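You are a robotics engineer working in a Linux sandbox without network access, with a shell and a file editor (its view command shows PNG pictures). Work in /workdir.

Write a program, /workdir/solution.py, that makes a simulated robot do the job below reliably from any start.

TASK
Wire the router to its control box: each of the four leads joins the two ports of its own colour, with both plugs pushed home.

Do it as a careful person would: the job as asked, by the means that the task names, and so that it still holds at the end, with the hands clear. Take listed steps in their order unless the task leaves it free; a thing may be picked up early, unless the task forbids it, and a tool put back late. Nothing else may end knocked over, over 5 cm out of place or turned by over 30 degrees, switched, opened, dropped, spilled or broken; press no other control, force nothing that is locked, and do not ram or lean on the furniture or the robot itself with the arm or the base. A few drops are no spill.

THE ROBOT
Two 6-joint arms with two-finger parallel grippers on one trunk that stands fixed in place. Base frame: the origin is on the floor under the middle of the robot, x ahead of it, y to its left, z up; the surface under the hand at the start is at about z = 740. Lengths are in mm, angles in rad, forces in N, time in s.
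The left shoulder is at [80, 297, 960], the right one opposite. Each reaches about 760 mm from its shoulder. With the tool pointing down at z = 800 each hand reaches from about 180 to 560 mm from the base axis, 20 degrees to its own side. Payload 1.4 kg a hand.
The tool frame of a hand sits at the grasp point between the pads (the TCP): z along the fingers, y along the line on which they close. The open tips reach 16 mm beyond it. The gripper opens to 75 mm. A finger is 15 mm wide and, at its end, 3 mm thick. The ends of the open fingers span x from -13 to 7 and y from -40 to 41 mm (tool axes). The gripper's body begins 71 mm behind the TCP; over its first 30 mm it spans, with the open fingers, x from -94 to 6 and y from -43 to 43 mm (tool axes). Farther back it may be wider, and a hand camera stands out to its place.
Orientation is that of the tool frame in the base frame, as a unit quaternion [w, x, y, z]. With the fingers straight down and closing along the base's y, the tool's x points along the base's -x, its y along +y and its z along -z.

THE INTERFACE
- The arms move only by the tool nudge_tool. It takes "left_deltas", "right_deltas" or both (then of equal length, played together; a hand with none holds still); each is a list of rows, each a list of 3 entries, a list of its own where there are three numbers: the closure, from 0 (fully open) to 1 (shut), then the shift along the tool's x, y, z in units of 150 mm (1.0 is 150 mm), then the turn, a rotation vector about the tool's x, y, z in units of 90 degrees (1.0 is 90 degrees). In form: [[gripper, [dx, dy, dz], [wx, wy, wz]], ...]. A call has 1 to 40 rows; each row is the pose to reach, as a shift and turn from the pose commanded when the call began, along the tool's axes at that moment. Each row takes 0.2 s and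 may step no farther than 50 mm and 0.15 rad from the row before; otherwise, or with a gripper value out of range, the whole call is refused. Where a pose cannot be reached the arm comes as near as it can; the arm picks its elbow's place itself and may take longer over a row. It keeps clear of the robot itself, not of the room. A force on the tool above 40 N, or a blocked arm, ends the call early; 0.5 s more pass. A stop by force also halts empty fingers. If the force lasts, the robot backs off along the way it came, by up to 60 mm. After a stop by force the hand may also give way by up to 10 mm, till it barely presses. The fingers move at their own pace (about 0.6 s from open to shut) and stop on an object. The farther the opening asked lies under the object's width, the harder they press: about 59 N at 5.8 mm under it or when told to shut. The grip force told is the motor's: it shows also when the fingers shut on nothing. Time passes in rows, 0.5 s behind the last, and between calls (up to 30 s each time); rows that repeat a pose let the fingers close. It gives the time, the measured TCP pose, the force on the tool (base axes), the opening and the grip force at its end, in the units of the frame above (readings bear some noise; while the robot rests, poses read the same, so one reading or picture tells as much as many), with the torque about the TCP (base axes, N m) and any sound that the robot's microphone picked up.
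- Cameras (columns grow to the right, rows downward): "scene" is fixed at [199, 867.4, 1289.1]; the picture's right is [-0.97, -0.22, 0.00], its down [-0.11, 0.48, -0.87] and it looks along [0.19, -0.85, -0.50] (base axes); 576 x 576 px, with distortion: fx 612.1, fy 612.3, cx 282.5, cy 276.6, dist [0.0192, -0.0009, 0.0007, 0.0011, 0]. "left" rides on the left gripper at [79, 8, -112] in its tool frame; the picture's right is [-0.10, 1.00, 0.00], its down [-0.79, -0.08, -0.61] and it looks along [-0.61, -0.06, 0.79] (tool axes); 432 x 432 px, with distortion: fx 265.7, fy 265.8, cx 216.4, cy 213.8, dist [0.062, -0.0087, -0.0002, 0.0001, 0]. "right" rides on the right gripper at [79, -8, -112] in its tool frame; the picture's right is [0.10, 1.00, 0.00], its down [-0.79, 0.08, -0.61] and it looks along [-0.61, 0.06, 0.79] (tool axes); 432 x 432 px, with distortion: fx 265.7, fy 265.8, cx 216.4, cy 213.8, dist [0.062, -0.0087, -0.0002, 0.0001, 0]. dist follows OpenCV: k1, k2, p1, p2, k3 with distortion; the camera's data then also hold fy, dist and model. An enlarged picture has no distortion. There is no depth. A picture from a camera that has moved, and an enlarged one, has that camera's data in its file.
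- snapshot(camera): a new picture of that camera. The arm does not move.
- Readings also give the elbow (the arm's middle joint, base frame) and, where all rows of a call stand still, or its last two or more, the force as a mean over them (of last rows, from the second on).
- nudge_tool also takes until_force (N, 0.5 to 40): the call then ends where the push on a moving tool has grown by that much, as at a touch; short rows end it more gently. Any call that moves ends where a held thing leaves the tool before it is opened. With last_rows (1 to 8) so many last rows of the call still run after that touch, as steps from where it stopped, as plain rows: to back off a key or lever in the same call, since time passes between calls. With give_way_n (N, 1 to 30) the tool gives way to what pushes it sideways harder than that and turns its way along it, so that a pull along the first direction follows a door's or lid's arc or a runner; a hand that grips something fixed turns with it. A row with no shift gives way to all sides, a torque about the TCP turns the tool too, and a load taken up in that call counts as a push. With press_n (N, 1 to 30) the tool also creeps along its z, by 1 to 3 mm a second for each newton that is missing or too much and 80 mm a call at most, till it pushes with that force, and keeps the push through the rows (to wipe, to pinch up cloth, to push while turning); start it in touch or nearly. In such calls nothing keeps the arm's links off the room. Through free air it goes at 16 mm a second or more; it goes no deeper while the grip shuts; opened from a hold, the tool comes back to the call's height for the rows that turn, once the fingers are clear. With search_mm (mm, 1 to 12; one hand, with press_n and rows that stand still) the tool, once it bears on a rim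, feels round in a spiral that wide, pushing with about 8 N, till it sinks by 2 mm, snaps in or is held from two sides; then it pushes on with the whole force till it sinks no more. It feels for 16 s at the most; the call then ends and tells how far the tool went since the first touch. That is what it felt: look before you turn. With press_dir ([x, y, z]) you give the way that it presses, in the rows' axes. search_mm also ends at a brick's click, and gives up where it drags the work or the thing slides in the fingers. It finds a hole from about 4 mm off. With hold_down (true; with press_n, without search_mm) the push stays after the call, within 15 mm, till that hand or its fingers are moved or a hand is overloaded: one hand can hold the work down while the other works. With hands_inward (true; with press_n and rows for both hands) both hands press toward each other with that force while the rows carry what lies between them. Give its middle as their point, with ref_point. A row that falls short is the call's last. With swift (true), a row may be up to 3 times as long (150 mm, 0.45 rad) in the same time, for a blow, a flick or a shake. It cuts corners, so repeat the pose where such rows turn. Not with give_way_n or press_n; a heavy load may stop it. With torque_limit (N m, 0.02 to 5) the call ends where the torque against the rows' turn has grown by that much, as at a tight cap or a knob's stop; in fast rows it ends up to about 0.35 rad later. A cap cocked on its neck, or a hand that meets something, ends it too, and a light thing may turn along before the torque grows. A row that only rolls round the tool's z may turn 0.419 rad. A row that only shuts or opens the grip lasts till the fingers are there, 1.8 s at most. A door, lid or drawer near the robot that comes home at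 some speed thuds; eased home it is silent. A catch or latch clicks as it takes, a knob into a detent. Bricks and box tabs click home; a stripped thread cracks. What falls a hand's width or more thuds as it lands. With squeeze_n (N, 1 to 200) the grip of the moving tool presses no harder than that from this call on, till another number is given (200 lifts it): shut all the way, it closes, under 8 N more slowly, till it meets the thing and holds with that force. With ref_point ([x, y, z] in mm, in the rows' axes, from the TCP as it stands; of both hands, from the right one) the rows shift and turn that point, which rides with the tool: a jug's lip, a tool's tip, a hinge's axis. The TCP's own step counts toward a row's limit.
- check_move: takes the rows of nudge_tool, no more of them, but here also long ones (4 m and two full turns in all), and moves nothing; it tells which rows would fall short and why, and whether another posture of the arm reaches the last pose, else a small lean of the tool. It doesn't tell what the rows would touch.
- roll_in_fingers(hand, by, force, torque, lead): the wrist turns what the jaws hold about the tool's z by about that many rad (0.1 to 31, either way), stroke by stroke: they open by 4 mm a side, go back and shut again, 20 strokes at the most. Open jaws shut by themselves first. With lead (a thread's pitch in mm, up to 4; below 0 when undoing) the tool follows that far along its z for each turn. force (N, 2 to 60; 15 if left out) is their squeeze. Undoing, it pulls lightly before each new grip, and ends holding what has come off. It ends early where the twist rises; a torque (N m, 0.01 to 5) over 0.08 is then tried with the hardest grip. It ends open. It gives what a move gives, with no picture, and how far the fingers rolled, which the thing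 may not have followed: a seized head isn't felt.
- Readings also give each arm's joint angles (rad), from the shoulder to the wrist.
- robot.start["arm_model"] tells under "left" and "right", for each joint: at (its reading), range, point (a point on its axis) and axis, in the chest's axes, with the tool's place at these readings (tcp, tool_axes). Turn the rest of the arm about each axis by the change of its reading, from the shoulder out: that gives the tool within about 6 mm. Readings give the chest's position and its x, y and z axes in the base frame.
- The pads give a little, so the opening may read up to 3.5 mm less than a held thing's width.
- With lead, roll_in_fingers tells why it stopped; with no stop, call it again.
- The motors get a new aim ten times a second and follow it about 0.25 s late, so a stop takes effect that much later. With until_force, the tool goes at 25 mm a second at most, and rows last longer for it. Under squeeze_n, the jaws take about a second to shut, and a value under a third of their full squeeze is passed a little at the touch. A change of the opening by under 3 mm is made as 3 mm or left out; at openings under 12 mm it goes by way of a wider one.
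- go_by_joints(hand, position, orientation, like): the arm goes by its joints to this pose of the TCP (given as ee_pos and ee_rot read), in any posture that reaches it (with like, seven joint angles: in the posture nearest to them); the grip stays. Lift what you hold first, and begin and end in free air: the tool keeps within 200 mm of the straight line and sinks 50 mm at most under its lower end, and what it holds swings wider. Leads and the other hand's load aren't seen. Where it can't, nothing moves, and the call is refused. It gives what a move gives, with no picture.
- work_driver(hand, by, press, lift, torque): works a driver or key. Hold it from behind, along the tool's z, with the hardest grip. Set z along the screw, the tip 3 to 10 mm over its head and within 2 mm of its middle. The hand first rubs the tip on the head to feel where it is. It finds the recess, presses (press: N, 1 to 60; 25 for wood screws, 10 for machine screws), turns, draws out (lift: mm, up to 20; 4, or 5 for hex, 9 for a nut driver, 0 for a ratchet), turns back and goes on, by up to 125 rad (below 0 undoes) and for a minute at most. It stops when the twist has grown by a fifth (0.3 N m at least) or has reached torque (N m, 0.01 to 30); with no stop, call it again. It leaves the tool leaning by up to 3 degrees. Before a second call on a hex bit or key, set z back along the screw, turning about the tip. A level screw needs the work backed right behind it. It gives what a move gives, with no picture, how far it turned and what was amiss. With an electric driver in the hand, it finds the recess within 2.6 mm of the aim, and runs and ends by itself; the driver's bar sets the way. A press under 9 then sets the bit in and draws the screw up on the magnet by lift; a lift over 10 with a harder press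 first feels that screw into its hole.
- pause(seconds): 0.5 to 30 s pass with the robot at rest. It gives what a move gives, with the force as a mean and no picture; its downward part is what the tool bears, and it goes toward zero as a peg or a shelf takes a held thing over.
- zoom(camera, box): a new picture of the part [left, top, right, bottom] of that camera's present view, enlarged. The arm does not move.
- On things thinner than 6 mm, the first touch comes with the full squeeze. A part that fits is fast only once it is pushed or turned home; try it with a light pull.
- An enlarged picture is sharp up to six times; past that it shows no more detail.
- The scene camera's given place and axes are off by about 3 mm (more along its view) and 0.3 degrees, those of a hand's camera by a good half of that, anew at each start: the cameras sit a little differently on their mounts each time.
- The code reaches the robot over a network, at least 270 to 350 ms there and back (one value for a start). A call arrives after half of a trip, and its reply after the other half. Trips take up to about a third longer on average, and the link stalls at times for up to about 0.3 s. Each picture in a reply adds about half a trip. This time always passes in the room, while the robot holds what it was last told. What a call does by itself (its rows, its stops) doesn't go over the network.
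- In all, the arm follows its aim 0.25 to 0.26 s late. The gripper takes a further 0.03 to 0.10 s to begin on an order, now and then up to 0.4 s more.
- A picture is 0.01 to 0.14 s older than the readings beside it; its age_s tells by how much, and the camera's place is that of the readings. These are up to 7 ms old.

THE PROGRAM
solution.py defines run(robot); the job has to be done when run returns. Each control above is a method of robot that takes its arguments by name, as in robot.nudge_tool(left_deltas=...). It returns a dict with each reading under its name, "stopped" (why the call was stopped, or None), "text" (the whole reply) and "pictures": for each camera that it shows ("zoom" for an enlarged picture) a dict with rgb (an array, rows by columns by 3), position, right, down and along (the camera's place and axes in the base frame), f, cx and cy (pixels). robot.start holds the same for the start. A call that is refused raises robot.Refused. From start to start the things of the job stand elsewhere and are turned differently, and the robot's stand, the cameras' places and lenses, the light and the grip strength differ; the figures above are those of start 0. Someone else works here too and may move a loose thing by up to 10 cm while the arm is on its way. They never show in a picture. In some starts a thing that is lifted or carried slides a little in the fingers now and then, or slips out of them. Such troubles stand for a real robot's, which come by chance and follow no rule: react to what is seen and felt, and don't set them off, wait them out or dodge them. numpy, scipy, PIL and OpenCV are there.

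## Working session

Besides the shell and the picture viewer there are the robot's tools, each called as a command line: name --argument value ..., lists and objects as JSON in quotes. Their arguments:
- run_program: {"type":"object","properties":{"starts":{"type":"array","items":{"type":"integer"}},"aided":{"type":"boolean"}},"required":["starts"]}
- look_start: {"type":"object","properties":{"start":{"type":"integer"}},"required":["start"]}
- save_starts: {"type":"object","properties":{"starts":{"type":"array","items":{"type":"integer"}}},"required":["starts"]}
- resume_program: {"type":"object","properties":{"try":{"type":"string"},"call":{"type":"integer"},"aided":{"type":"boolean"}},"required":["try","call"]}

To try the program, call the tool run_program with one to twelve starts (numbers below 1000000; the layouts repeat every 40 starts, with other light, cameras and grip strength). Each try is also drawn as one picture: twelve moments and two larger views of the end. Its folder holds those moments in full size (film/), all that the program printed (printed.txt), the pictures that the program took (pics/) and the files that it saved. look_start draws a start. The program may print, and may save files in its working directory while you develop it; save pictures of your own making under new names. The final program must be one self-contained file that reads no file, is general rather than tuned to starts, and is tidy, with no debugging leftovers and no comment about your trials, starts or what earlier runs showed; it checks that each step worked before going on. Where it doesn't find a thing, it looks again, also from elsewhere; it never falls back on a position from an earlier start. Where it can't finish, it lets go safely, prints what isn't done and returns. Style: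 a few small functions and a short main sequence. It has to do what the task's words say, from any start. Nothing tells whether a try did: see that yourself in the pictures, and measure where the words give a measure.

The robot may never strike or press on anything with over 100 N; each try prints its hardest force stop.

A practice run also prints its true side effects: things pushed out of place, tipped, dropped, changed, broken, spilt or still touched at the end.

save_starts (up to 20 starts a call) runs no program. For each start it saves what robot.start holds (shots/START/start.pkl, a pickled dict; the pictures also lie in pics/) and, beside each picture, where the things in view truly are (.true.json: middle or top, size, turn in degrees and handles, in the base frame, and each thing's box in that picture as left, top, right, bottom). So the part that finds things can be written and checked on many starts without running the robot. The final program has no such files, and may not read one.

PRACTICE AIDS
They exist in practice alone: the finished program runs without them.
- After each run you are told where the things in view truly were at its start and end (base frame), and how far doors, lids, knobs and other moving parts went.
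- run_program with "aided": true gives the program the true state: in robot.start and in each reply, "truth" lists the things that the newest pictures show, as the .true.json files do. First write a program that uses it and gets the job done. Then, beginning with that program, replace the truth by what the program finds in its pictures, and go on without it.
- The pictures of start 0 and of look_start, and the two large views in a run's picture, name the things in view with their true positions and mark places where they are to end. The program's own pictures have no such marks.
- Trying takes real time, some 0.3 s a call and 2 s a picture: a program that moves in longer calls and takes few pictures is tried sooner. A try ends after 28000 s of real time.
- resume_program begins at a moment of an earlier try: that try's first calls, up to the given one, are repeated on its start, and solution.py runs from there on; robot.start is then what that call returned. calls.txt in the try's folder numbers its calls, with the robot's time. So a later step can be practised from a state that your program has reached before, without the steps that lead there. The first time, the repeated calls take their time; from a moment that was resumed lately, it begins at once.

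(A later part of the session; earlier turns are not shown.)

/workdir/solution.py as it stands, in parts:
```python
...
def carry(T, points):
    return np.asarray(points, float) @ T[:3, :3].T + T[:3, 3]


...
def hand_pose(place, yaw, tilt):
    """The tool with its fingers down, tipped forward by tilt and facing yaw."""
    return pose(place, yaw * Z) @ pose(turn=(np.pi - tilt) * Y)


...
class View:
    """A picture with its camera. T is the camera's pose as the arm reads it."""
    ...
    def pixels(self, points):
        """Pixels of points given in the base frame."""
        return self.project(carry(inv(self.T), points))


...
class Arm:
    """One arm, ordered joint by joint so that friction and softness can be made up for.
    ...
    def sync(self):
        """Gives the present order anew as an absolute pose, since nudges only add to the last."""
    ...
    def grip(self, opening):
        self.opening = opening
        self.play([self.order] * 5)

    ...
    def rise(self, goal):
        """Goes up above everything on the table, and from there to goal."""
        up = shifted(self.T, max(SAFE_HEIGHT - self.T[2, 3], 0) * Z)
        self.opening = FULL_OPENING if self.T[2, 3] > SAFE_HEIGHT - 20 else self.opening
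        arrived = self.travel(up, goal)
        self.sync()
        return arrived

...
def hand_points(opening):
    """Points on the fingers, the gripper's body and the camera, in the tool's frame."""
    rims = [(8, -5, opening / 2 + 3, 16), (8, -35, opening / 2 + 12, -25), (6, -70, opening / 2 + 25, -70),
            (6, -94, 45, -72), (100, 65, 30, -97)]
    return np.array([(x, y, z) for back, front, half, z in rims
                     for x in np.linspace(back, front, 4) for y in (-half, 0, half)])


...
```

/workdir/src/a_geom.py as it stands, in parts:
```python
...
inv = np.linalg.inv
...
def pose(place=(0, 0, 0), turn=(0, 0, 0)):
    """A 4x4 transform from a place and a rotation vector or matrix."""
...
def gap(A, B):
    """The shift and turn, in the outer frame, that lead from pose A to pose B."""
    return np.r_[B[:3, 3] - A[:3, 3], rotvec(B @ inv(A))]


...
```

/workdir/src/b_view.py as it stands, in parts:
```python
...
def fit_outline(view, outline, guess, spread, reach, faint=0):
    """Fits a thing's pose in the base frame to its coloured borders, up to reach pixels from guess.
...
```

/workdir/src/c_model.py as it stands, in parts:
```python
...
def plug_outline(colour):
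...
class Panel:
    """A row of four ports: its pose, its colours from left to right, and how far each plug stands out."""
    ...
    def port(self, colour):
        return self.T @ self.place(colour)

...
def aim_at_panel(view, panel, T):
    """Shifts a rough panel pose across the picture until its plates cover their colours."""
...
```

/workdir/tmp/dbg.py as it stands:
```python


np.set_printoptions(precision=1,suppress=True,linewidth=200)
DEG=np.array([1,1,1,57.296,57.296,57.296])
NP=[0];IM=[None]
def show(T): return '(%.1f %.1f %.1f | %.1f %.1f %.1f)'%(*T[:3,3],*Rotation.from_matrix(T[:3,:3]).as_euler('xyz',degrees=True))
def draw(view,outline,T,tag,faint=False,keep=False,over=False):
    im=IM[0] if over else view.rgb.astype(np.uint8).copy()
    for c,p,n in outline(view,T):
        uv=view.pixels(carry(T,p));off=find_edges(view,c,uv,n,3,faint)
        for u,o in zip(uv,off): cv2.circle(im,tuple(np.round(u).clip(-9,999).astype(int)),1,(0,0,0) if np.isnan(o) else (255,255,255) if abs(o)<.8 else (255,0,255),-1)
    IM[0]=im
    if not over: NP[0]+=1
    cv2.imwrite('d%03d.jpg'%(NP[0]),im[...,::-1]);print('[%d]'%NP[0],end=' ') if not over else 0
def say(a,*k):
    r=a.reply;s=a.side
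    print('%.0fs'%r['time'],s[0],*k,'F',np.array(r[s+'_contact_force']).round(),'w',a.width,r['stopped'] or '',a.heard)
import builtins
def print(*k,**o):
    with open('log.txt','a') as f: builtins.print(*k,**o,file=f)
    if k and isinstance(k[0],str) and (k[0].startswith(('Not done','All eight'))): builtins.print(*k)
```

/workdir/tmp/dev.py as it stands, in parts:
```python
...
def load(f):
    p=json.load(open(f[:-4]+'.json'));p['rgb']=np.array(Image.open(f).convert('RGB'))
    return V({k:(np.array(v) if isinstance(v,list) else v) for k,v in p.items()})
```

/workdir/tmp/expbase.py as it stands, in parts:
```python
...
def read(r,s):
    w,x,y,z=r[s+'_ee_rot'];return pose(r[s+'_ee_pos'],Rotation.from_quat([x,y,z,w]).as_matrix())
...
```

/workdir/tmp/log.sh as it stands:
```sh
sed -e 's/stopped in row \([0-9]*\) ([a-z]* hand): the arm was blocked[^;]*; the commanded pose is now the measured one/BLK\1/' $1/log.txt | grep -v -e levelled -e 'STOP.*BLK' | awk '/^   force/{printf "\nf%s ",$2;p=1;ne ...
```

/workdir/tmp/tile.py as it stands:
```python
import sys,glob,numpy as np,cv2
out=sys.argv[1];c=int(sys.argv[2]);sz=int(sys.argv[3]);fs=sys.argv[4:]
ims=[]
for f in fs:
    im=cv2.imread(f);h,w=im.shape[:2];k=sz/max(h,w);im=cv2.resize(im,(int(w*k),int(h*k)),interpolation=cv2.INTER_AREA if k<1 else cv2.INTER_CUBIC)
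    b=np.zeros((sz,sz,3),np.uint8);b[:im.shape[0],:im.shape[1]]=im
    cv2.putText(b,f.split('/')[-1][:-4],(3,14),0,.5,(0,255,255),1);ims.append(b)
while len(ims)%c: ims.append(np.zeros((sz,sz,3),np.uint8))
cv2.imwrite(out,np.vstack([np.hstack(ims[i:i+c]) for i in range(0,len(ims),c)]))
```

```bash
cd /workdir; sh tmp/log.sh runs/015_start3 | awk '/===== green right 0/,/===== yellow right 1/' | grep -v -e ' tip ' -e SYNC | cut -c1-130 | awk '/===== green right 1/{s=1} /===== red left/{s=0} !s' | head -90; ls runs/015_start3/pics | grep -e left.png -e right.png | head -50 | tr '\n' ' '
```

```text
===== green right 0
[76] blue 0.45 0.2; panel red 0.97 (534.7 32.7 785.0 | -0.0 0.5 0.0)
[77] plug green 0.97 (403.5 -11.4 747.6 | -0.2 -0.2 -57.5)
costs {'left': 10, 'right': 0}
[78] plug green 0.61 (404.7 -9.2 744.1 | 0.7 -0.7 -58.5)
[79] plug green 0.61 (404.7 -9.2 744.1 | 0.7 -0.7 -58.5)
363s r down 45 swing 0 [ 2.   1.6  6.4  0.2 -0.6  0.2] F [ 2. -0.  3.] w 30.6  
[80] plug green 0.43 (384.1 19.0 748.0 | -1.5 -2.6 122.1)
green plug, right box: the plug is not clearly seen within reach
===== red left 0
[96] green 0.57 0.7; blue 0.39 -0.3; panel blue 0.95 (540.1 347.5 785.0 | 0.0 -0.0 -0.0)
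[97] plug red 1.0 (366.3 504.4 746.9 | -0.4 -0.0 84.5)
costs {'left': 0, 'right': 'x'}
[98] plug red 0.82 (364.6 505.4 742.4 | 0.2 -0.7 84.8)
[99] plug red 0.82 (364.6 505.4 742.4 | 0.2 -0.7 84.8)
454s l down 45 swing 0 [ 1.5  1.5  1.7  0.5 -0.4  0.3] F [-0.  1.  3.] w 31.5  
[100] plug red 1.0 (365.4 504.3 743.4 | 0.7 0.2 84.6)
457s l down 16 swing 0 [ 2.2  2.5  2.3  0.1 -0.4  0.2] F [1. 0. 3.] w 31.5  
[101] plug red 1.0 (365.3 504.7 743.5 | 0.5 0.6 84.6)
460s l down 0 swing 0 [ 5.3  2.7  0.7  0.2 -1.1  0.1] F [ 0. -3.  8.] w 31.3  
467s l shut F [-0. -2.  5.] w 15.0  
[102] held 0.7 (3.5 -0.2 0.9 | 0.2 -0.5 -0.4)
[103] [104] held 0.61 (3.4 0.0 1.2 | 0.7 -1.0 0.4)
[105] [106] held 0.62 (2.9 0.1 1.3 | 0.7 -0.6 0.4)
[107] [108] held 0.62 (5.6 -0.4 0.4 | 0.4 -2.2 0.1)
===== red right 0
[113] blue 0.45 0.4; panel red 0.97 (534.9 32.3 785.0 | 0.0 0.4 0.1)
[114] plug red 0.93 (421.7 10.5 747.1 | 0.2 3.7 -27.1)
costs {'left': 0, 'right': 55}
[115] plug red 0.99 (421.4 6.7 745.8 | -0.7 4.1 -27.5)
[116] plug red 0.3 (413.5 10.8 747.9 | -0.4 -0.0 -27.5)
[117] plug red 0.99 (421.4 6.7 745.8 | -0.7 4.1 -27.5)
531s l down 45 swing 0 [ 0.2 -1.1  4.6 -0.  -0.3 -0.1] F [-7.  4.  1.] w 31.1  
[118] plug red 0.95 (422.3 9.0 745.6 | -1.2 4.9 -27.4)
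535s l down 16 swing 0 [ 4.1 -2.3  1.4 -0.4 -0.4  0.2] F [-0. -0.  5.] w 31.1  
[119] plug red 0.96 (423.3 8.9 746.1 | -1.5 4.5 -27.3)
537s l down 0 swing 0 [  3.4  -1.8 -12.3  -0.5  -0.7   0.2] F [-3.  3. 14.] w 30.8  
543s l STOP F [ 2. -2.  4.] w 0.0 stopped in row 1 (left hand): the force on the tool passed its limit at 40 N (the readings are f
543s l shut F [ 2. -2.  4.] w 0.0 stopped in row 1 (left hand): the force on the tool passed its limit at 40 N (the readings are f
red plug, right box: the fingers did not shut flat on the plug
===== red right 1
[120] blue 0.45 0.3; panel red 0.97 (535.5 32.4 785.0 | -0.0 0.4 -0.0)
[121] plug red 0.77 (395.9 -17.6 747.8 | 0.3 3.0 -45.7)
costs {'left': 0, 'right': 55}
[122] plug red 0.98 (395.4 -20.6 747.5 | -0.9 4.0 -45.9)
[123] plug red 0.98 (395.4 -20.6 747.5 | -0.9 4.1 -45.9)
578s l down 45 swing 0 [ 2.3 -1.1  2.1 -0.4 -0.4  0.2] F [-5.  5.  2.] w 31.3  
[124] plug red 0.96 (397.0 -18.9 747.3 | -1.6 4.1 -45.6)
581s l down 16 swing 0 [ 2.  -1.5  1.9 -0.4 -0.4 -0. ] F [ 1. -0.  4.] w 31.3  
[125] plug red 0.96 (397.4 -18.8 746.9 | -1.6 3.9 -45.5)
584s l down 0 swing 0 [  0.9   0.1 -12.    0.2  -0.6   0.2] F [-0.  1. 15.] w 31.1  
591s l shut F [-5.  4. 19.] w 0.0  
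red plug, right box: the fingers did not shut flat on the plug
===== red right 2
[126] blue 0.41 0.2; panel red 0.97 (534.9 32.4 785.0 | 0.0 0.4 0.1)
[127] plug red 0.88 (362.9 -44.5 748.3 | 7.1 2.9 -61.4)
costs {'left': 0, 'right': 63}
[128] plug red 0.98 (361.4 -47.3 748.9 | 5.3 3.6 -61.6)
[129] plug red 0.98 (361.4 -47.3 748.9 | 5.3 3.6 -61.6)
627s l down 45 swing 0 [ 3.2 -1.3  4.8 -0.6 -0.4  0.3] F [1. 1. 4.] w 31.1  
[130] plug red 0.98 (362.8 -46.4 748.1 | 6.0 4.1 -61.5)
630s l down 16 swing 0 [ 3.6 -2.7  3.2 -0.5 -0.5  0.1] F [-1. -0.  4.] w 31.1  
[131] plug red 0.98 (365.6 -44.0 747.6 | 2.7 4.2 -61.4)
634s l down 0 swing 0 [  1.2   4.7 -13.3   1.2  -0.2   0.4] F [-8.  8. 12.] w 31.1  
641s l shut F [-8.  6. 20.] w 14.5  
[132] held 0.14 (1.9 0.2 -0.5 | -0.3 -1.1 0.8)
651s l put down (378.1 -54.2 756.2 | 2.9 2.0 -61.6) F [0. 0. 6.] w 14.5  
red plug, right box: the plug is not clearly seen in the fingers
===== red right 3
[133] blue 0.46 0.5; panel red 0.97 (535.3 31.6 785.0 | 0.0 0.5 -0.1)
[134] plug red 0.89 (369.9 -45.9 746.9 | 11.6 2.5 -55.2)
costs {'left': 0, 'right': 55}
[135] plug red 0.98 (365.4 -47.6 750.5 | 11.7 7.2 -54.5)
[136] plug red 0.98 (365.4 -47.6 750.5 | 11.8 7.2 -54.5)
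686s l down 45 swing 0 [ 1.9 -0.5  0.7 -0.2 -0.1  0.2] F [-4.  7.  1.] w 31.5  
[137] plug red 0.98 (367.8 -46.8 748.2 | 12.6 5.8 -53.8)
689s l down 16 swing 0 [ 2.8 -2.   3.  -0.5 -0.4 -0. ] F [-0. -1.  3.] w 31.5  
[138] plug red 1.0 (370.9 -45.5 748.5 | 12.9 5.7 -53.4)
694s l down 0 swing 0 [ 1.2  0.5 -3.3  0.1 -0.2  0.3] F [-1.  0.  7.] w 31.5  
700s l shut F [-2.  2. 10.] w 15.2  
[139] held 0.71 (0.7 0.2 0.1 | 0.5 0.4 0.5)
[140] [141] held 0.65 (0.7 0.2 0.2 | 0.8 0.3 0.3)
[142] [143] held 0.6 (0.7 0.2 0.2 | 0.9 0.3 0.3)
[144] [145] held 0.62 (0.7 0.1 0.1 | 0.8 0.4 0.2)
[146] [147] held 0.69 (0.8 0.1 0.1 | 0.6 0.4 0.2)
[148] [149] held 0.64 (0.7 0.2 0.2 | 0.7 0.5 0.2)
[150] [151] held 0.67 (0.6 0.2 0.2 | 0.7 0.5 0.2)
[152] [153] held 0.66 (0.7 0.2 0.2 | 0.7 0.5 0.2)
[154] [155] held 0.62 (0.6 0.2 0.2 | 0.8 0.6 0.3)
f8 [156] [157] held 0.61 (0.6 0.1 0.2 | 0.9 0.5 0.2)
000_left.png 000_right.png 008_left.png 017_right.png 024_left.png 029_left.png 034_left.png 060_left.png 095_right.png 121_left.png 159_left.png 185_left.png 206_left.png 237_right.png 250_right.png 262_right.png 274_right.png 287_left.png 307_left.png 332_right.png 357_right.png 383_right.png 413_right.png 437_left.png 476_left.png 480_left.png 484_left.png 492_right.png 515_left.png 554_right.png 558_right.png 562_right.png 568_left.png 572_left.png 578_left.png 584_right.png 588_right.png 592_right.png 598_left.png 603_left.png 608_left.png 615_right.png 619_right.png 623_right.png 630_left.png 634_left.png 638_left.png 644_right.png 648_right.png 652_right.png 
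```

```bash
cd /workdir/runs/015_start3;  python3 ../../tmp/tile.py ../../tmp/t.png 4 380 pics/024_left.png pics/237_right.png d078.jpg d080.jpg pics/332_right.png d119.jpg d125.jpg d131.jpg pics/413_right.png pics/437_left.png pics/484_left.png pics/492_right.png
```

```text
(no output)
```

View /workdir/tmp/t.png

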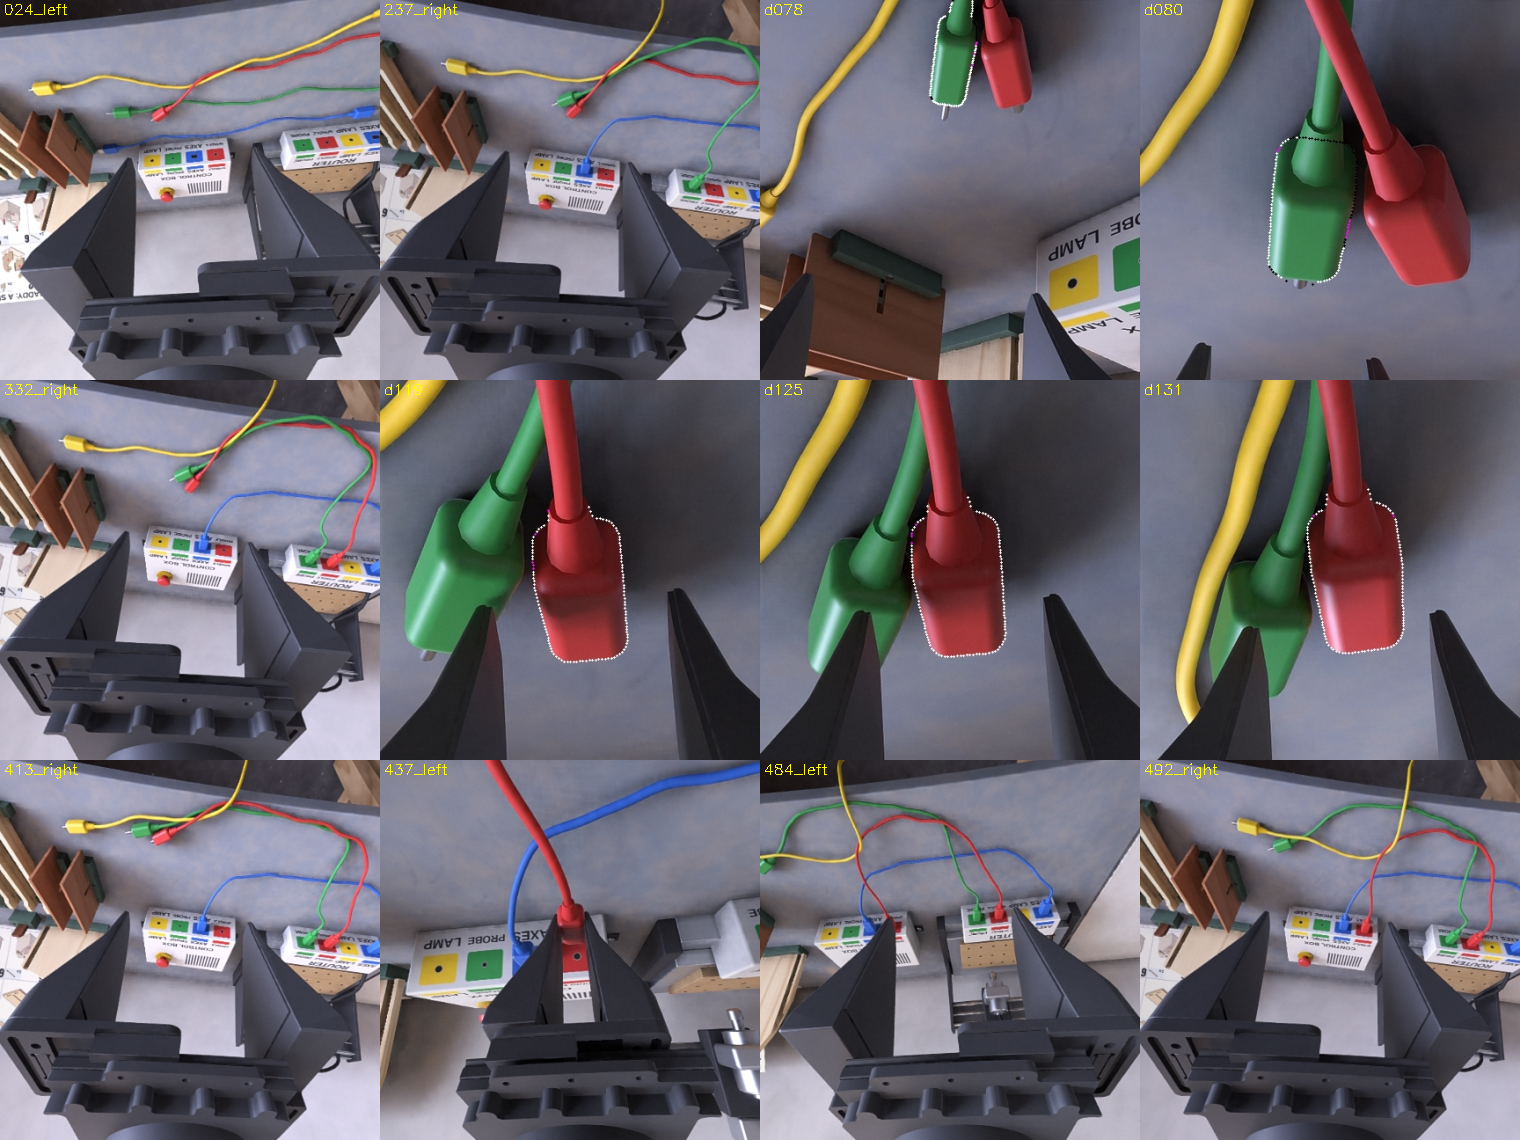

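```bash
cd /workdir; sh tmp/log.sh runs/015_start4 | awk '/===== red right 0/,/===== yellow right 2/' | grep -v -e SYNC | cut -c1-130 | awk '/===== yellow left/{s=1} /===== yellow right/{s=0} !s' | head -70; sh tmp/log.sh runs/015_start4 | tail -4; sh tmp/log.sh runs/015_start5 | awk '/===== yellow left 0/,/===== yellow left 1/' | cut -c1-130 | head -12
```

```text
===== red right 0
[154] green 0.66 0.9; blue 0.62 0.4; panel red 0.95 (539.0 -185.1 785.0 | -0.0 0.0 -4.0)
[155] plug red 1.0 (388.4 -303.7 747.1 | -0.6 -0.0 -94.3)
costs {'left': 'x', 'right': 0}
[156] plug red 0.92 (410.6 -304.0 749.9 | 5.5 -1.2 -94.3)
[157] plug red 0.17 (407.0 -254.2 751.8 | -1.1 0.2 102.5)
[158] plug red 0 (388.4 -303.7 748.0 | 0.0 0.0 -94.3)
595s r down 45 swing 0 [ 2.3 -0.9  4.6 -0.1 -0.5  0.5] F [0. 0. 3.] w 31.5  
[159] plug red 0.98 (404.1 -298.9 750.4 | 5.6 0.2 -93.8)
598s r down 16 swing 0 [ 2.1  0.1  2.9  0.3 -0.4 -0.1] F [ 1. -1.  4.] w 31.5  
[160] plug red 0.89 (401.0 -299.1 750.2 | 4.4 0.3 -94.0)
600s r down 0 swing 0 [-1.  -0.2  1.5 -0.1  0.1 -0.2] F [-6. -1.  3.] w 31.5  
606s r shut F [-6. -1.  2.] w 14.8  
[161] held 0.58 (1.8 0.7 0.3 | -0.5 0.9 -1.1)
[162] [163] held 0.69 (2.0 0.7 0.2 | -0.7 0.6 -1.2)
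[164] 618s r tip (-36.9 -13.7 -15.2 | -3.1 2.4 -0.7) 0.32 F [-9. -6.  2.] w 14.8  
[165] 621s r tip (-15.9 0.8 1.6 | -0.3 -1.0 0.1) 0.43 F [-7. -5.  1.] w 14.8  
[166] 623s r tip (-7.4 6.0 5.4 | 0.9 -1.8 0.3) 0.40 F [-9. -2.  0.] w 14.6  
[167] 625s r tip (-1.5 4.8 2.6 | 1.2 -1.9 0.0) 0.43 F [-9. -2.  2.] w 14.6  
[168] 627s r tip (1.5 3.1 3.1 | 1.0 -1.0 0.7) 0.44 F [-8. -3.  1.] w 14.6  
[169] 629s r tip (0.2 -2.1 -2.2 | 0.2 0.4 0.3) 0.40 F [-8. -3.  0.] w 14.6  
[170] 631s r tip (1.4 1.2 0.1 | 0.9 0.5 0.6) 0.41 F [-8. -3.  1.] w 14.6  
[171] 634s r tip (0.2 -1.5 -0.8 | 0.5 0.9 0.8) 0.42 F [-7. -3.  1.] w 14.6  
[172] 636s r tip (1.5 -0.3 -0.1 | 0.7 0.7 -0.0) 0.40 F [-7. -4.  2.] w 14.6  
f8 [173] 639s r tip (3.6 -0.3 0.1 | 0.5 0.1 -0.2) 0.41 F [-13.  -4.   2.] w 14.6  
f10 [174] 641s r tip (4.7 -0.3 0.1 | 0.1 -0.3 -0.4) 0.43 F [-18.  -6.  -0.] w 14.6  
f19 [175] [176] held 0.63 (2.0 0.9 0.2 | -0.2 0.7 -0.6)
644s r tip (6.2 0.0 0.0 | 0.1 -0.5 0.6) 0.47 F [0. 2. 1.] w 14.6 BLK7 
f25 [177] 650s r tip (7.4 -0.0 0.1 | 0.4 -0.9 0.2) 0.46 F [ 1.  2. -1.] w 14.6 BLK15 
f30 [178] 655s r tip (10.1 -0.0 0.2 | 1.0 -1.7 -0.2) 0.45 F [ 4.  5. -2.] w 14.6 BLK17 snap
===== yellow right 0
[199] red 0.41 4.3; green 0.59 1.0; blue 0.66 0.4; panel red 0.88 (538.9 -186.0 785.0 | 0.0 0.1 -4.0)
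[200] plug yellow 1.0 (342.5 -277.1 746.7 | -0.1 -0.0 -90.8)
costs {'left': 'x', 'right': 8}
[201] plug yellow 1.0 (363.1 -275.3 749.9 | 5.7 -0.7 -91.2)
[202] plug yellow 0.33 (364.8 -235.1 745.8 | -1.6 0.5 89.2)
[203] plug yellow 0 (342.5 -277.1 748.0 | 0.0 0.0 -90.8)
764s r down 45 swing 8 [ 1.2 -0.1  2.9 -0.4 -0.3  0.1] F [ 2. -2.  3.] w 33.3  
[204] plug yellow 0.97 (357.2 -271.5 750.6 | 5.4 0.4 -90.7)
767s r down 16 swing 8 [ 3.3  1.7  3.2  0.2 -0.6 -0.1] F [ 0. -0.  1.] w 33.3  
[205] plug yellow 0.95 (353.7 -271.1 751.0 | 5.4 1.6 -90.4)
771s r down 0 swing 8 [ 2.8  0.1  2.7  0.2 -0.5 -0. ] F [1. 2. 3.] w 33.3  
778s r shut F [-2. -1.  1.] w 15.0  
[206] held 0.81 (-0.8 0.9 1.8 | 0.3 1.5 -1.0)
[207] [208] held 0.7 (-1.6 1.0 2.0 | 0.6 2.1 -0.7)
[209] 790s r tip (-18.5 7.0 -1.7 | -0.5 -2.3 -1.0) 0.20 F [-5. -3.  2.] w 15.0  
[210] 792s r tip (-12.0 5.6 1.3 | 0.3 -1.4 -0.7) 0.21 F [-7. -0.  1.] w 15.0  
[211] 794s r tip (-7.4 5.8 -0.2 | 0.3 -0.7 0.3) 0.15 F [-6.  0.  1.] w 15.0  
[212] 807s r put down (347.6 -275.1 749.3 | 4.1 -0.9 -82.2) F [-1. -2.  8.] w 15.0  
yellow plug, right box: the panel is not clearly seen
===== yellow right 1
[213] red 0.36 4.2; green 0.63 1.0; blue 0.62 3.2; panel red 0.88 (539.4 -183.7 785.0 | 0.0 0.1 -3.7)
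[214] plug yellow 1.0 (339.6 -275.0 746.8 | 0.3 -0.1 -66.3)
costs {'left': 'x', 'right': 0}
[215] plug yellow 1.0 (362.2 -270.7 752.4 | 5.9 -1.9 -66.7)
[216] plug yellow 0.36 (343.9 -229.6 752.1 | -6.1 1.9 114.0)
[217] plug yellow 0 (339.6 -275.0 748.0 | 0.0 0.0 -66.3)
833s r down 45 swing 0 [ 1.8 -1.1  2.1 -0.3 -0.5 -0.2] F [ 1. -1.  3.] w 31.3  
[218] plug yellow 0.63 (341.7 -238.6 753.6 | -6.1 0.1 114.1)
841s r down 16 swing -15 [ 1.2 -1.7  0.4  0.1 -0.5 -0.4] F [-6.  0.  2.] w 35.4  
[219] plug yellow 0 (341.7 -238.6 753.6 | -6.1 0.1 114.1)
yellow plug, right box: the plug is not clearly seen within reach
===== yellow right 2
yellow plug, right box: the plug is not clearly seen within reach
[289] yellow 0.63 0.3; red 0.57 -0.4; green 0.49 0.5; blue 0.58 0.5; panel blue 0.89 (544.0 162.1 785.0 | -0.0 0.2 3.1)
[290] red 0.34 0.9; green 0.56 0.9; blue 0.62 3.1; panel red 0.88 (539.5 -184.6 785.0 | -0.0 -0.0 -3.9)
Not done: yellow plug at the right box
===== yellow left 0
[44] blue 0.50 0.4; panel blue 0.97 (493.3 257.1 785.0 | -0.0 0.5 1.4)
[45] plug yellow 0.07 (395.8 251.2 747.1 | 0.0 -0.7 -112.8)
[46] plug yellow 0 (363.9 186.1 748.0 | 0.0 0.0 -110.0)
[47] blue 0.49 0.4; panel blue 0.88 (494.3 253.0 785.0 | 0.0 0.7 1.5)
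[48] plug yellow 0.85 (410.4 296.8 745.8 | -14.7 -3.6 73.0)
costs {'left': 0, 'right': 'x'}
[49] plug yellow 0.46 (398.9 290.0 763.4 | -4.3 2.0 67.6)
[50] plug yellow 0 (410.4 296.8 748.0 | 0.0 0.0 73.0)
225s l down 45 swing 0 [ 1.8 -1.1  2.5 -0.2 -0.4  0. ] F [ 5. -3. -2.] w 31.3  
[51] plug yellow 0.46 (397.9 294.7 755.9 | 2.9 10.0 68.0)
228s l down 16 swing 0 [ 1.6 -1.4  1.4 -0.2 -0.6  0.2] F [-6.  1.  2.] w 31.3  
```

```bash
cd /workdir/runs/015_start4; ls pics | grep -e right.png | tr '\n' ' '; cp ../015_start5/d048.jpg e048.jpg; cp ../015_start5/d051.jpg e051.jpg;  python3 ../../tmp/tile.py ../../tmp/t.png 4 380 d154.jpg d164.jpg d166.jpg d178.jpg d199.jpg d209.jpg d211.jpg d213.jpg d218.jpg d290.jpg e048.jpg e051.jpg
```

```text
000_right.png 016_right.png 088_right.png 111_right.png 201_right.png 223_right.png 429_right.png 448_right.png 540_right.png 561_right.png 579_right.png 593_right.png 607_right.png 628_right.png 632_right.png 645_right.png 659_right.png 672_right.png 696_right.png 700_right.png 714_right.png 727_right.png 741_right.png 761_right.png 
```

View /workdir/tmp/t.png

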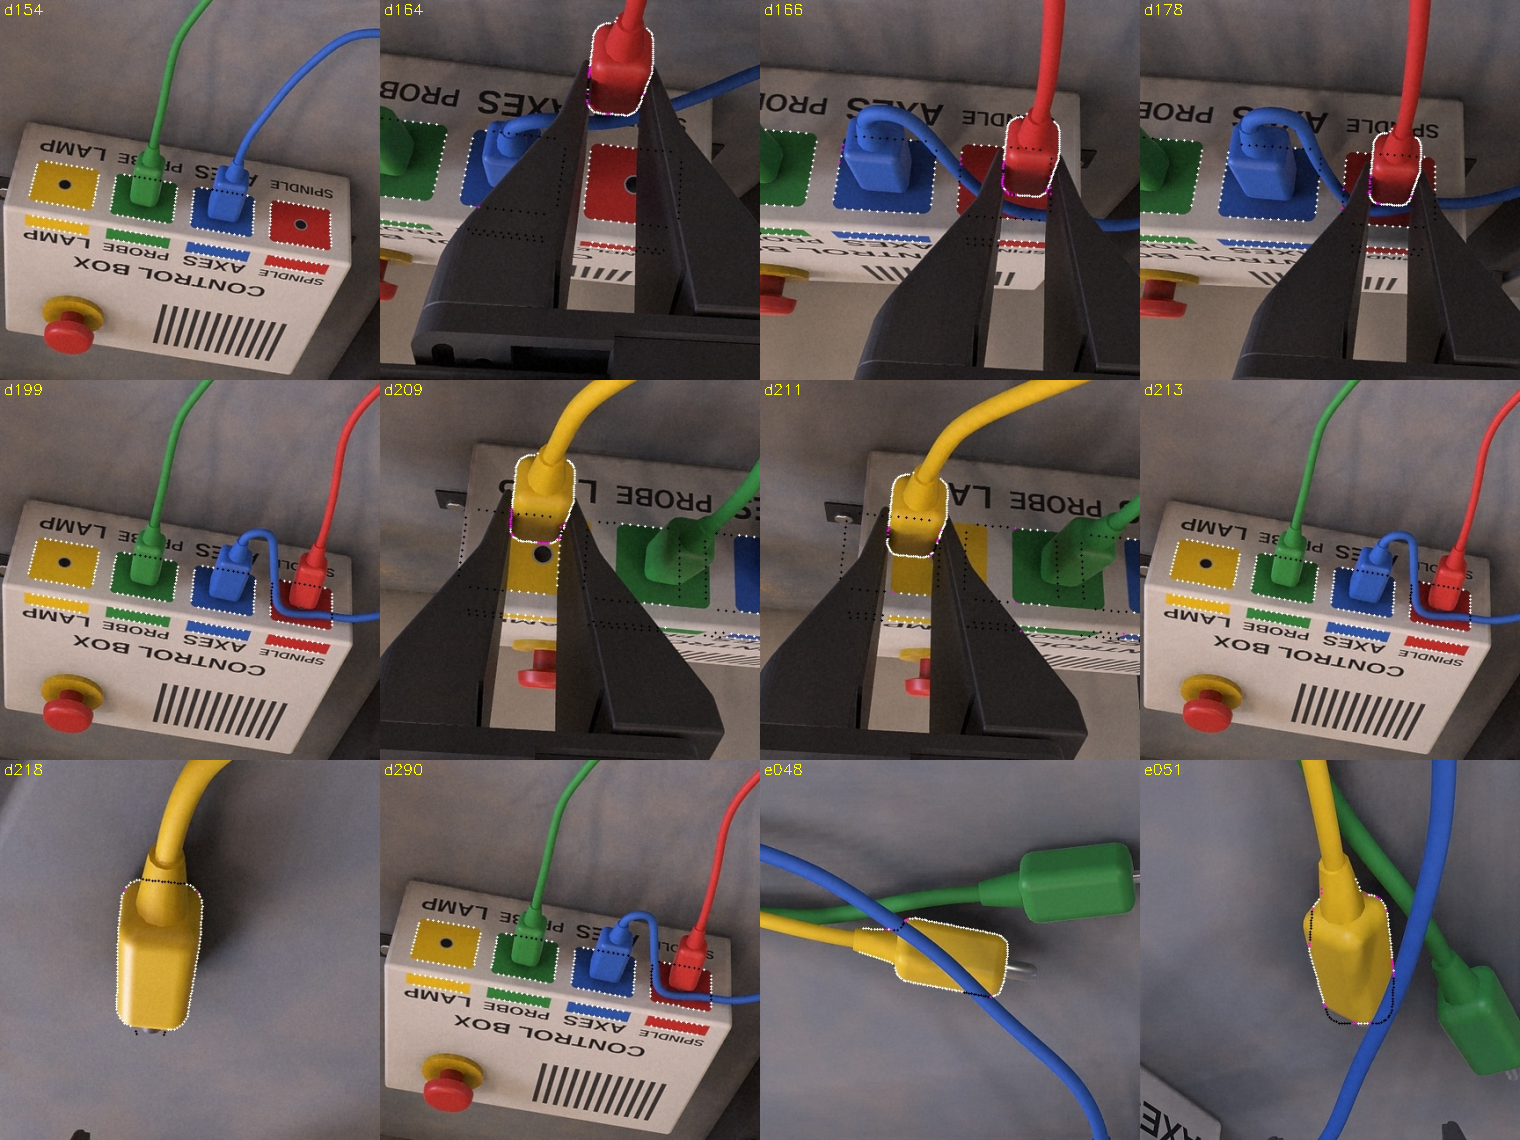

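```bash
cd /workdir; cat src/[a-y]_*.py tmp/dbg.py > solution.py; cat >> solution.py <<'E'
def run(robot):
    import pickle
    L=Arm(robot,'left');L.sync();out=[]
    for yaw,tilt,op in ((90,32,30),(0,32,30),(90,0,75),(-60,32,30)):
        L.rise(hand_pose((330,400,900),np.radians(yaw),np.radians(tilt)));L.grip(op)
        v=View(robot.snapshot(camera='scene'))
        c=v.pixels(carry(L.T,[0,0,-60]))
        z=View(robot.zoom(camera='scene',box=np.r_[c-130,c+130].round().tolist()))
        out.append((z,L.T,op))
        im=z.rgb.astype(np.uint8).copy()
        for u in z.pixels(carry(L.T,hand_points(op))): cv2.circle(im,tuple(u.astype(int)),2,(255,255,0),-1)
        cv2.imwrite('hand%d.png'%len(out),im[...,::-1])
E
```

```text
(no output)
```

run_program --starts '[0]'

```text
start 0: the program ran to its end; ended at 39 s after 21 calls; force stops 0; side effects: none; picture: runs/016_start0/film.png
truly, at the start (base frame, mm): yellow lead middle [353.0, 66.0, 744.0]; yellow plug middle [346.0, 326.0, 748.0], turned 3.0 degrees; yellow plug middle [347.0, -193.0, 748.0], turned 178.0 degrees; red lead middle [365.0, 166.0, 744.0]; red plug middle [347.0, 423.0, 748.0], turned 2.0 degrees; red plug middle [372.0, -92.0, 748.0], turned 178.0 degrees; green lead middle [412.0, 136.0, 743.0]; green plug middle [412.0, 398.0, 748.0], turned 0.0 degrees; green plug middle [414.0, -126.0, 748.0], turned -180.0 degrees; blue lead middle [488.0, 168.0, 743.0]; blue plug middle [494.0, 429.0, 748.0], turned -1.0 degrees; blue plug middle [484.0, -93.0, 748.0], turned 179.0 degrees; side slat middle [460.0, -406.0, 763.0], turned 0.0 degrees; side slat middle [460.0, -368.0, 763.0], turned 0.0 degrees; side slat middle [460.0, -330.0, 763.0], turned 0.0 degrees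; short divider middle [480.0, -275.0, 789.0], turned 0.0 degrees
truly, at the end (base frame, mm): yellow lead middle [353.0, 66.0, 744.0]; yellow plug middle [346.0, 326.0, 748.0], turned 3.0 degrees; yellow plug middle [347.0, -193.0, 748.0], turned 178.0 degrees; red lead middle [365.0, 166.0, 744.0]; red plug middle [347.0, 423.0, 748.0], turned 2.0 degrees; red plug middle [372.0, -92.0, 748.0], turned 178.0 degrees; green lead middle [412.0, 136.0, 743.0]; green plug middle [412.0, 398.0, 748.0], turned 0.0 degrees; green plug middle [414.0, -126.0, 748.0], turned -180.0 degrees; blue lead middle [488.0, 168.0, 743.0]; blue plug middle [494.0, 429.0, 748.0], turned -1.0 degrees; blue plug middle [484.0, -93.0, 748.0], turned 179.0 degrees; side slat middle [460.0, -406.0, 763.0], turned 0.0 degrees; side slat middle [460.0, -368.0, 763.0], turned 0.0 degrees; side slat middle [460.0, -330.0, 763.0], turned 0.0 degrees; short divider middle [480.0, -275.0, 789.0], turned 0.0 degrees
```

```bash
cd /workdir/runs/016_start0; python3 ../../tmp/tile.py ../../tmp/t.png 2 700 hand1.png hand2.png hand3.png hand4.png
```

```text
(no output)
```

View /workdir/tmp/t.png

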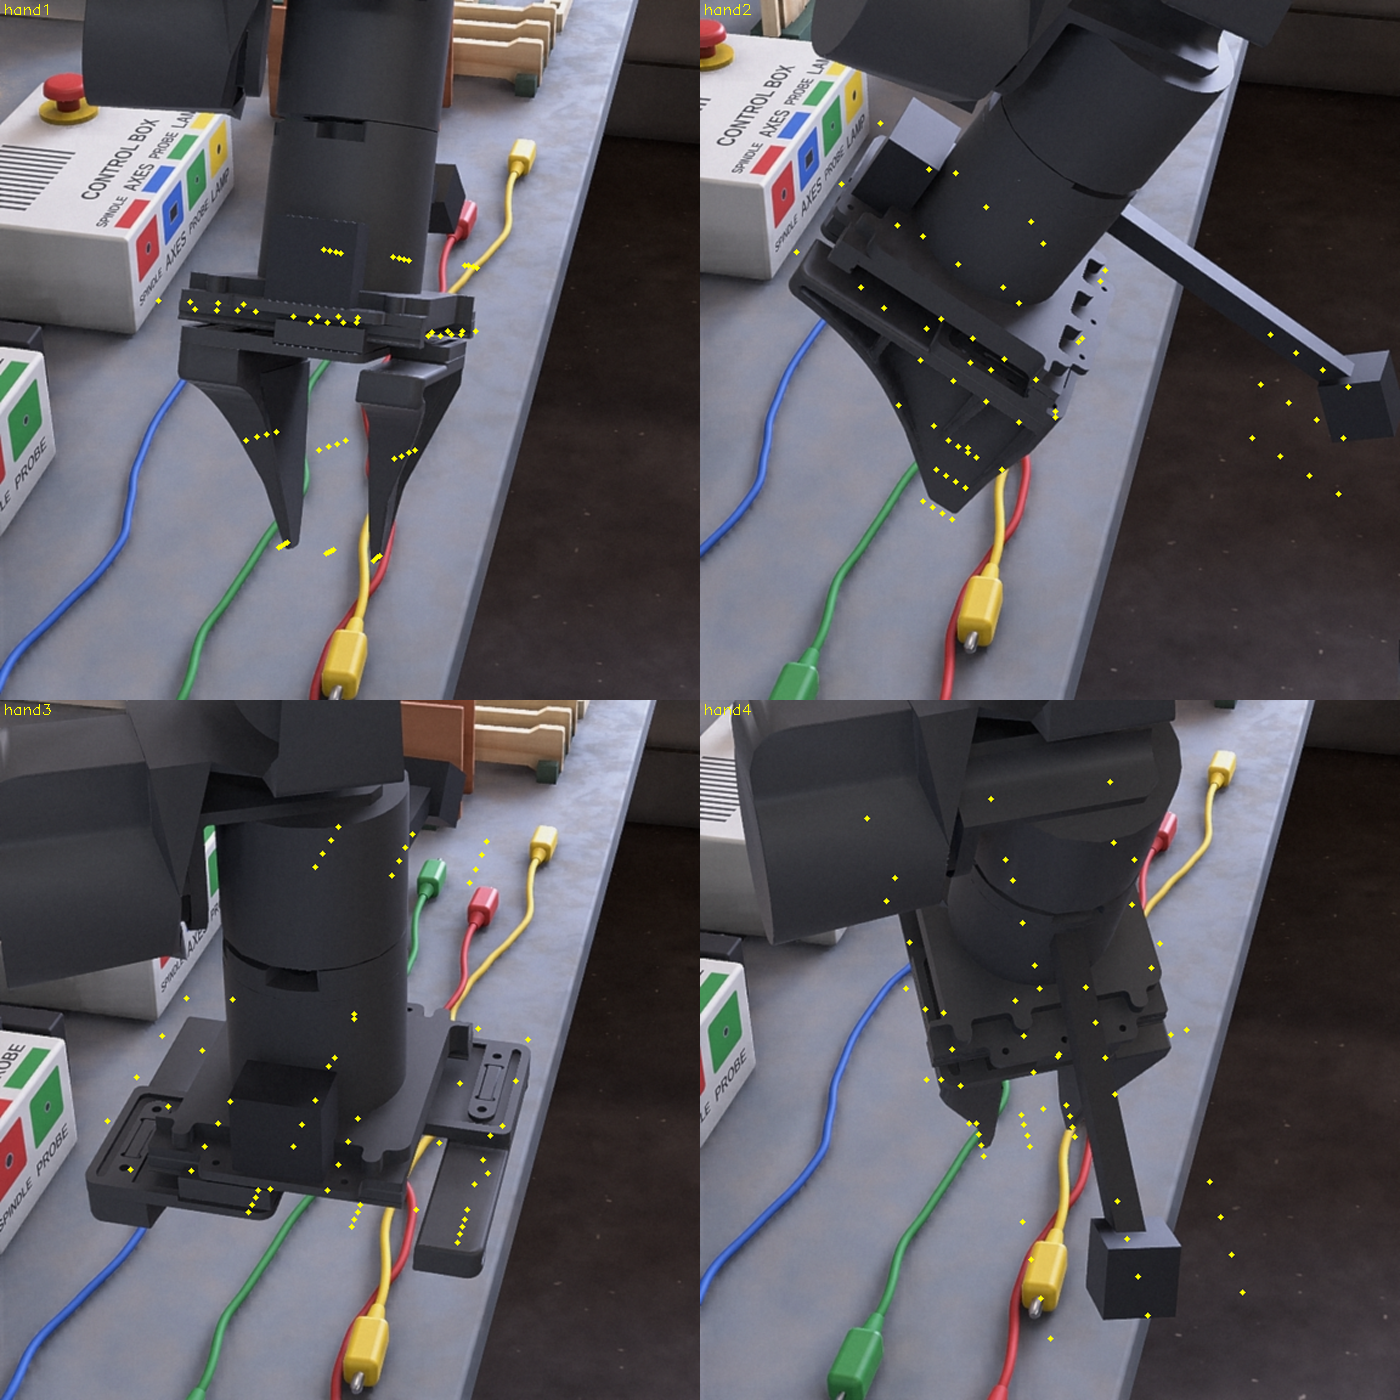

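```bash
cd /workdir; cat > tmp/h3.py <<'E'
exec(open('/workdir/tmp/dev.py').read())
exec(open('/workdir/tmp/dbg.py').read().split('def draw')[0])
ims=[]
for run in ['013_start0']+['015_start%d'%k for k in (1,2,3,4)]:
  fs=sorted(glob.glob(f'runs/{run}/pics/*_zoom.png'))
  for f,order in ((fs[-2],('blue','yellow','red','green')),(fs[-1],('red','blue','green','yellow'))):
    v=load(f);face=490 if run[-1] in '12' else 540
    ray=v.T[:3,:3]@np.r_[(v.size/2-v.centre)/v.f,1];c=v.T[:3,3]+ray*(785-v.T[2,3])/ray[2]
    p=Panel(pose(c+12*X),order)
    T=aim_at_panel(v,p,p.T)
    for r in (24,10): T,sh=fit_outline(v,p.outline,T,[30,30,30,.1,.1,.1],r)
    p.T=T;print(run,'%.2f'%sh,end=': ')
    for c in order:
      print(c[0],end=' ')
      for sp,faint in (([3,.3,.3,.02,.02,.1],0),([3,.3,.3,.03,.05,.1],4)):
        o=[]
        for x in (0,-4,-8,-12):
            T,sh=fit_outline(v,plug_outline(c),p.port(c)@pose(x*X),sp,6,faint)
            o.append((sh,gap(np.eye(4),inv(p.port(c))@T)*DEG))
        sh,g=max(o,key=lambda k:k[0]);print('%.2f %.1f(%d,%d)'%(sh,-g[0],g[4],g[5]),end=' ')
      print('|',end=' ')
    print()
E
python3 tmp/h3.py
```

```text
013_start0 0.89: b 0.64 -0.3(0,0) 0.90 0.3(2,0) | y 0.74 0.2(0,1) 1.00 0.3(0,1) | r 0.69 0.5(0,0) 0.95 0.5(0,0) | g 0.52 0.5(0,0) 0.97 0.6(0,0) | 
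013_start0 0.89: r 0.67 -0.3(0,0) 0.93 0.3(1,0) | b 0.50 -0.2(0,-1) 0.88 0.8(2,0) | g 0.77 8.4(0,0) 0.90 7.8(-1,0) | y 0.54 2.4(0,0) 0.91 2.6(0,0) | 
015_start1 0.89: b 0.66 -0.3(0,0) 0.89 0.5(2,0) | y 0.78 -0.0(0,0) 0.88 0.2(1,0) | r 0.72 0.0(0,0) 0.95 0.3(1,0) | g 0.49 0.4(0,0) 0.93 0.5(0,0) | 
015_start1 0.89: r 0.83 0.2(0,0) 1.00 0.4(1,0) | b 0.73 -0.1(0,-1) 0.98 0.7(2,-1) | g 0.85 0.1(0,0) 0.94 0.3(1,0) | y 0.67 -0.0(0,-2) 0.85 0.2(1,-2) | 
015_start2 0.90: b 0.72 0.9(0,0) 0.95 1.4(1,0) | y 0.79 0.2(0,1) 0.98 0.5(0,1) | r 0.78 0.7(0,0) 1.00 0.7(0,0) | g 0.59 0.6(0,0) 0.98 0.7(0,0) | 
015_start2 0.88: r 0.69 -0.2(0,0) 0.92 0.5(2,0) | b 0.68 1.7(0,-4) 0.84 2.4(2,-3) | g 0.69 -0.0(0,0) 0.89 0.4(1,0) | y 0.54 -0.0(0,0) 0.89 0.2(0,0) | 
015_start3 0.90: b 0.64 -0.1(0,-1) 0.88 0.8(2,-1) | y 0.72 -0.1(0,2) 0.93 0.3(1,2) | r 0.76 0.2(0,-1) 1.00 0.3(0,-1) | g 0.55 0.4(0,-1) 0.99 0.4(0,-1) | 
015_start3 0.90: r 0.74 0.1(0,-4) 0.97 0.8(1,-4) | b 0.57 0.3(0,0) 0.93 1.1(1,0) | g 0.54 0.5(0,0) 0.80 0.7(0,0) | y 0.00 -0.0(0,0) 0.13 11.8(0,2) | 
015_start4 0.89: b 0.59 0.8(0,1) 0.97 1.0(0,1) | y 0.58 0.2(0,3) 0.82 0.6(1,3) | r 0.57 -0.4(0,0) 0.99 0.2(0,0) | g 0.49 0.5(0,0) 0.95 0.4(0,0) | 
015_start4 0.88: r 0.50 5.2(0,5) 0.58 4.2(-3,4) | b 0.66 0.4(0,-2) 0.86 0.8(1,-2) | g 0.56 0.9(0,0) 0.84 1.0(0,0) | y 0.00 -0.0(0,0) 0.14 11.0(0,0) | 
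```

```bash
cd /workdir; sh tmp/log.sh runs/015_start2 | awk '/===== blue right 0/,/===== green left 0/' | tail -8 | cut -c1-130;  grep 'panel red' runs/015_start2/log.txt | cut -c1-100; echo; for k in 0 1 2 3 4 5; do sh tmp/log.sh runs/015_start$k | awk '/=====/{c=$2 substr($3,1,1)} /snap/{printf "%s:%s ",c,$1}'; echo; done; grep -h ' tip ' runs/015_start*/log.txt | wc -l
```

```text
[49] 264s r tip (-6.7 0.2 1.2 | 0.8 -0.9 0.3) 0.49 F [-7. -4.  1.] w 17.0  
[50] 266s r tip (-5.2 0.0 -1.8 | 0.0 0.1 0.3) 0.47 F [-6. -4.  0.] w 17.0  
[51] 268s r tip (-3.6 0.0 -1.0 | 0.1 0.1 0.2) 0.48 F [-8. -4.  0.] w 17.0  
[52] 270s r tip (-0.2 -0.4 0.3 | 0.2 -0.2 0.0) 0.50 F [-7. -5.  1.] w 17.0  
[53] 272s r tip (2.2 -0.5 -0.3 | 0.1 -0.2 0.1) 0.51 F [-6. -5.  0.] w 17.0  
f10 [54] 275s r tip (8.0 -0.2 -0.3 | 0.7 -0.7 -0.3) 0.55 F [-14.  -3.  -0.] w 17.0  
f19 [55] 278s r tip (14.0 -0.2 -0.1 | 0.7 -1.3 -0.6) 0.60 F [-22.  -5.  -1.] w 17.0  snap
===== green left 0
[2] panel red 1.0 (500.2 -84.4 785.0 | 0.0 -0.7 -2.7)
[38] panel red 1.0 (494.7 -83.6 785.0 | -0.0 -0.5 -2.6)
[74] blue 0.50 -0.3; panel red 0.97 (494.9 -83.1 785.0 | 0.0 -0.5 -2.6)
[118] green 0.56 -0.4; blue 0.59 -0.3; panel red 0.93 (495.3 -83.5 785.0 | 0.0 -0.5 -2.7)
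[160] red 0.68 -0.6; green 0.59 -0.2; blue 0.60 -0.3; panel red 0.9 (494.4 -82.8 785.0 | -0.0 -0.4 -
[181] yellow 0.55 -0.2; red 0.71 -0.2; green 0.69 0.0; blue 0.58 -0.2; panel red 0.87 (494.8 -82.6 7
[215] yellow 0.54 -0.3; red 0.69 -0.2; green 0.66 0.0; blue 0.58 -0.3; panel red 0.87 (495.0 -83.1 7
[261] yellow 0.52 -0.2; red 0.67 -0.5; green 0.68 0.0; blue 0.58 1.8; panel red 0.88 (494.7 -82.7 78

bluel:f25 bluer:f19 greenl:f25 greenr:f19 yellowl:f25 yellowr:f19 redl:f25 redr:f25 
bluer:f19 greenl:f25 greenr:428s redl:f25 redr:590s yellowl:f25 yellowr:f19 bluel:f19 
bluer:f19 greenl:f25 redl:f25 yellowl:f25 yellowr:f19 bluel:f25 
bluer:205s greenl:f25 redl:f19 redr:743s yellowl:869s greenr:1179s 
bluel:f25 bluer:f19 greenl:f25 greenr:f30 redl:f25 redr:f30 yellowl:f25 
bluel:f25 bluer:f25 yellowr:397s greenl:480s greenr:f25 redl:f25 redr:f19 yellowl:1198s 
651
```

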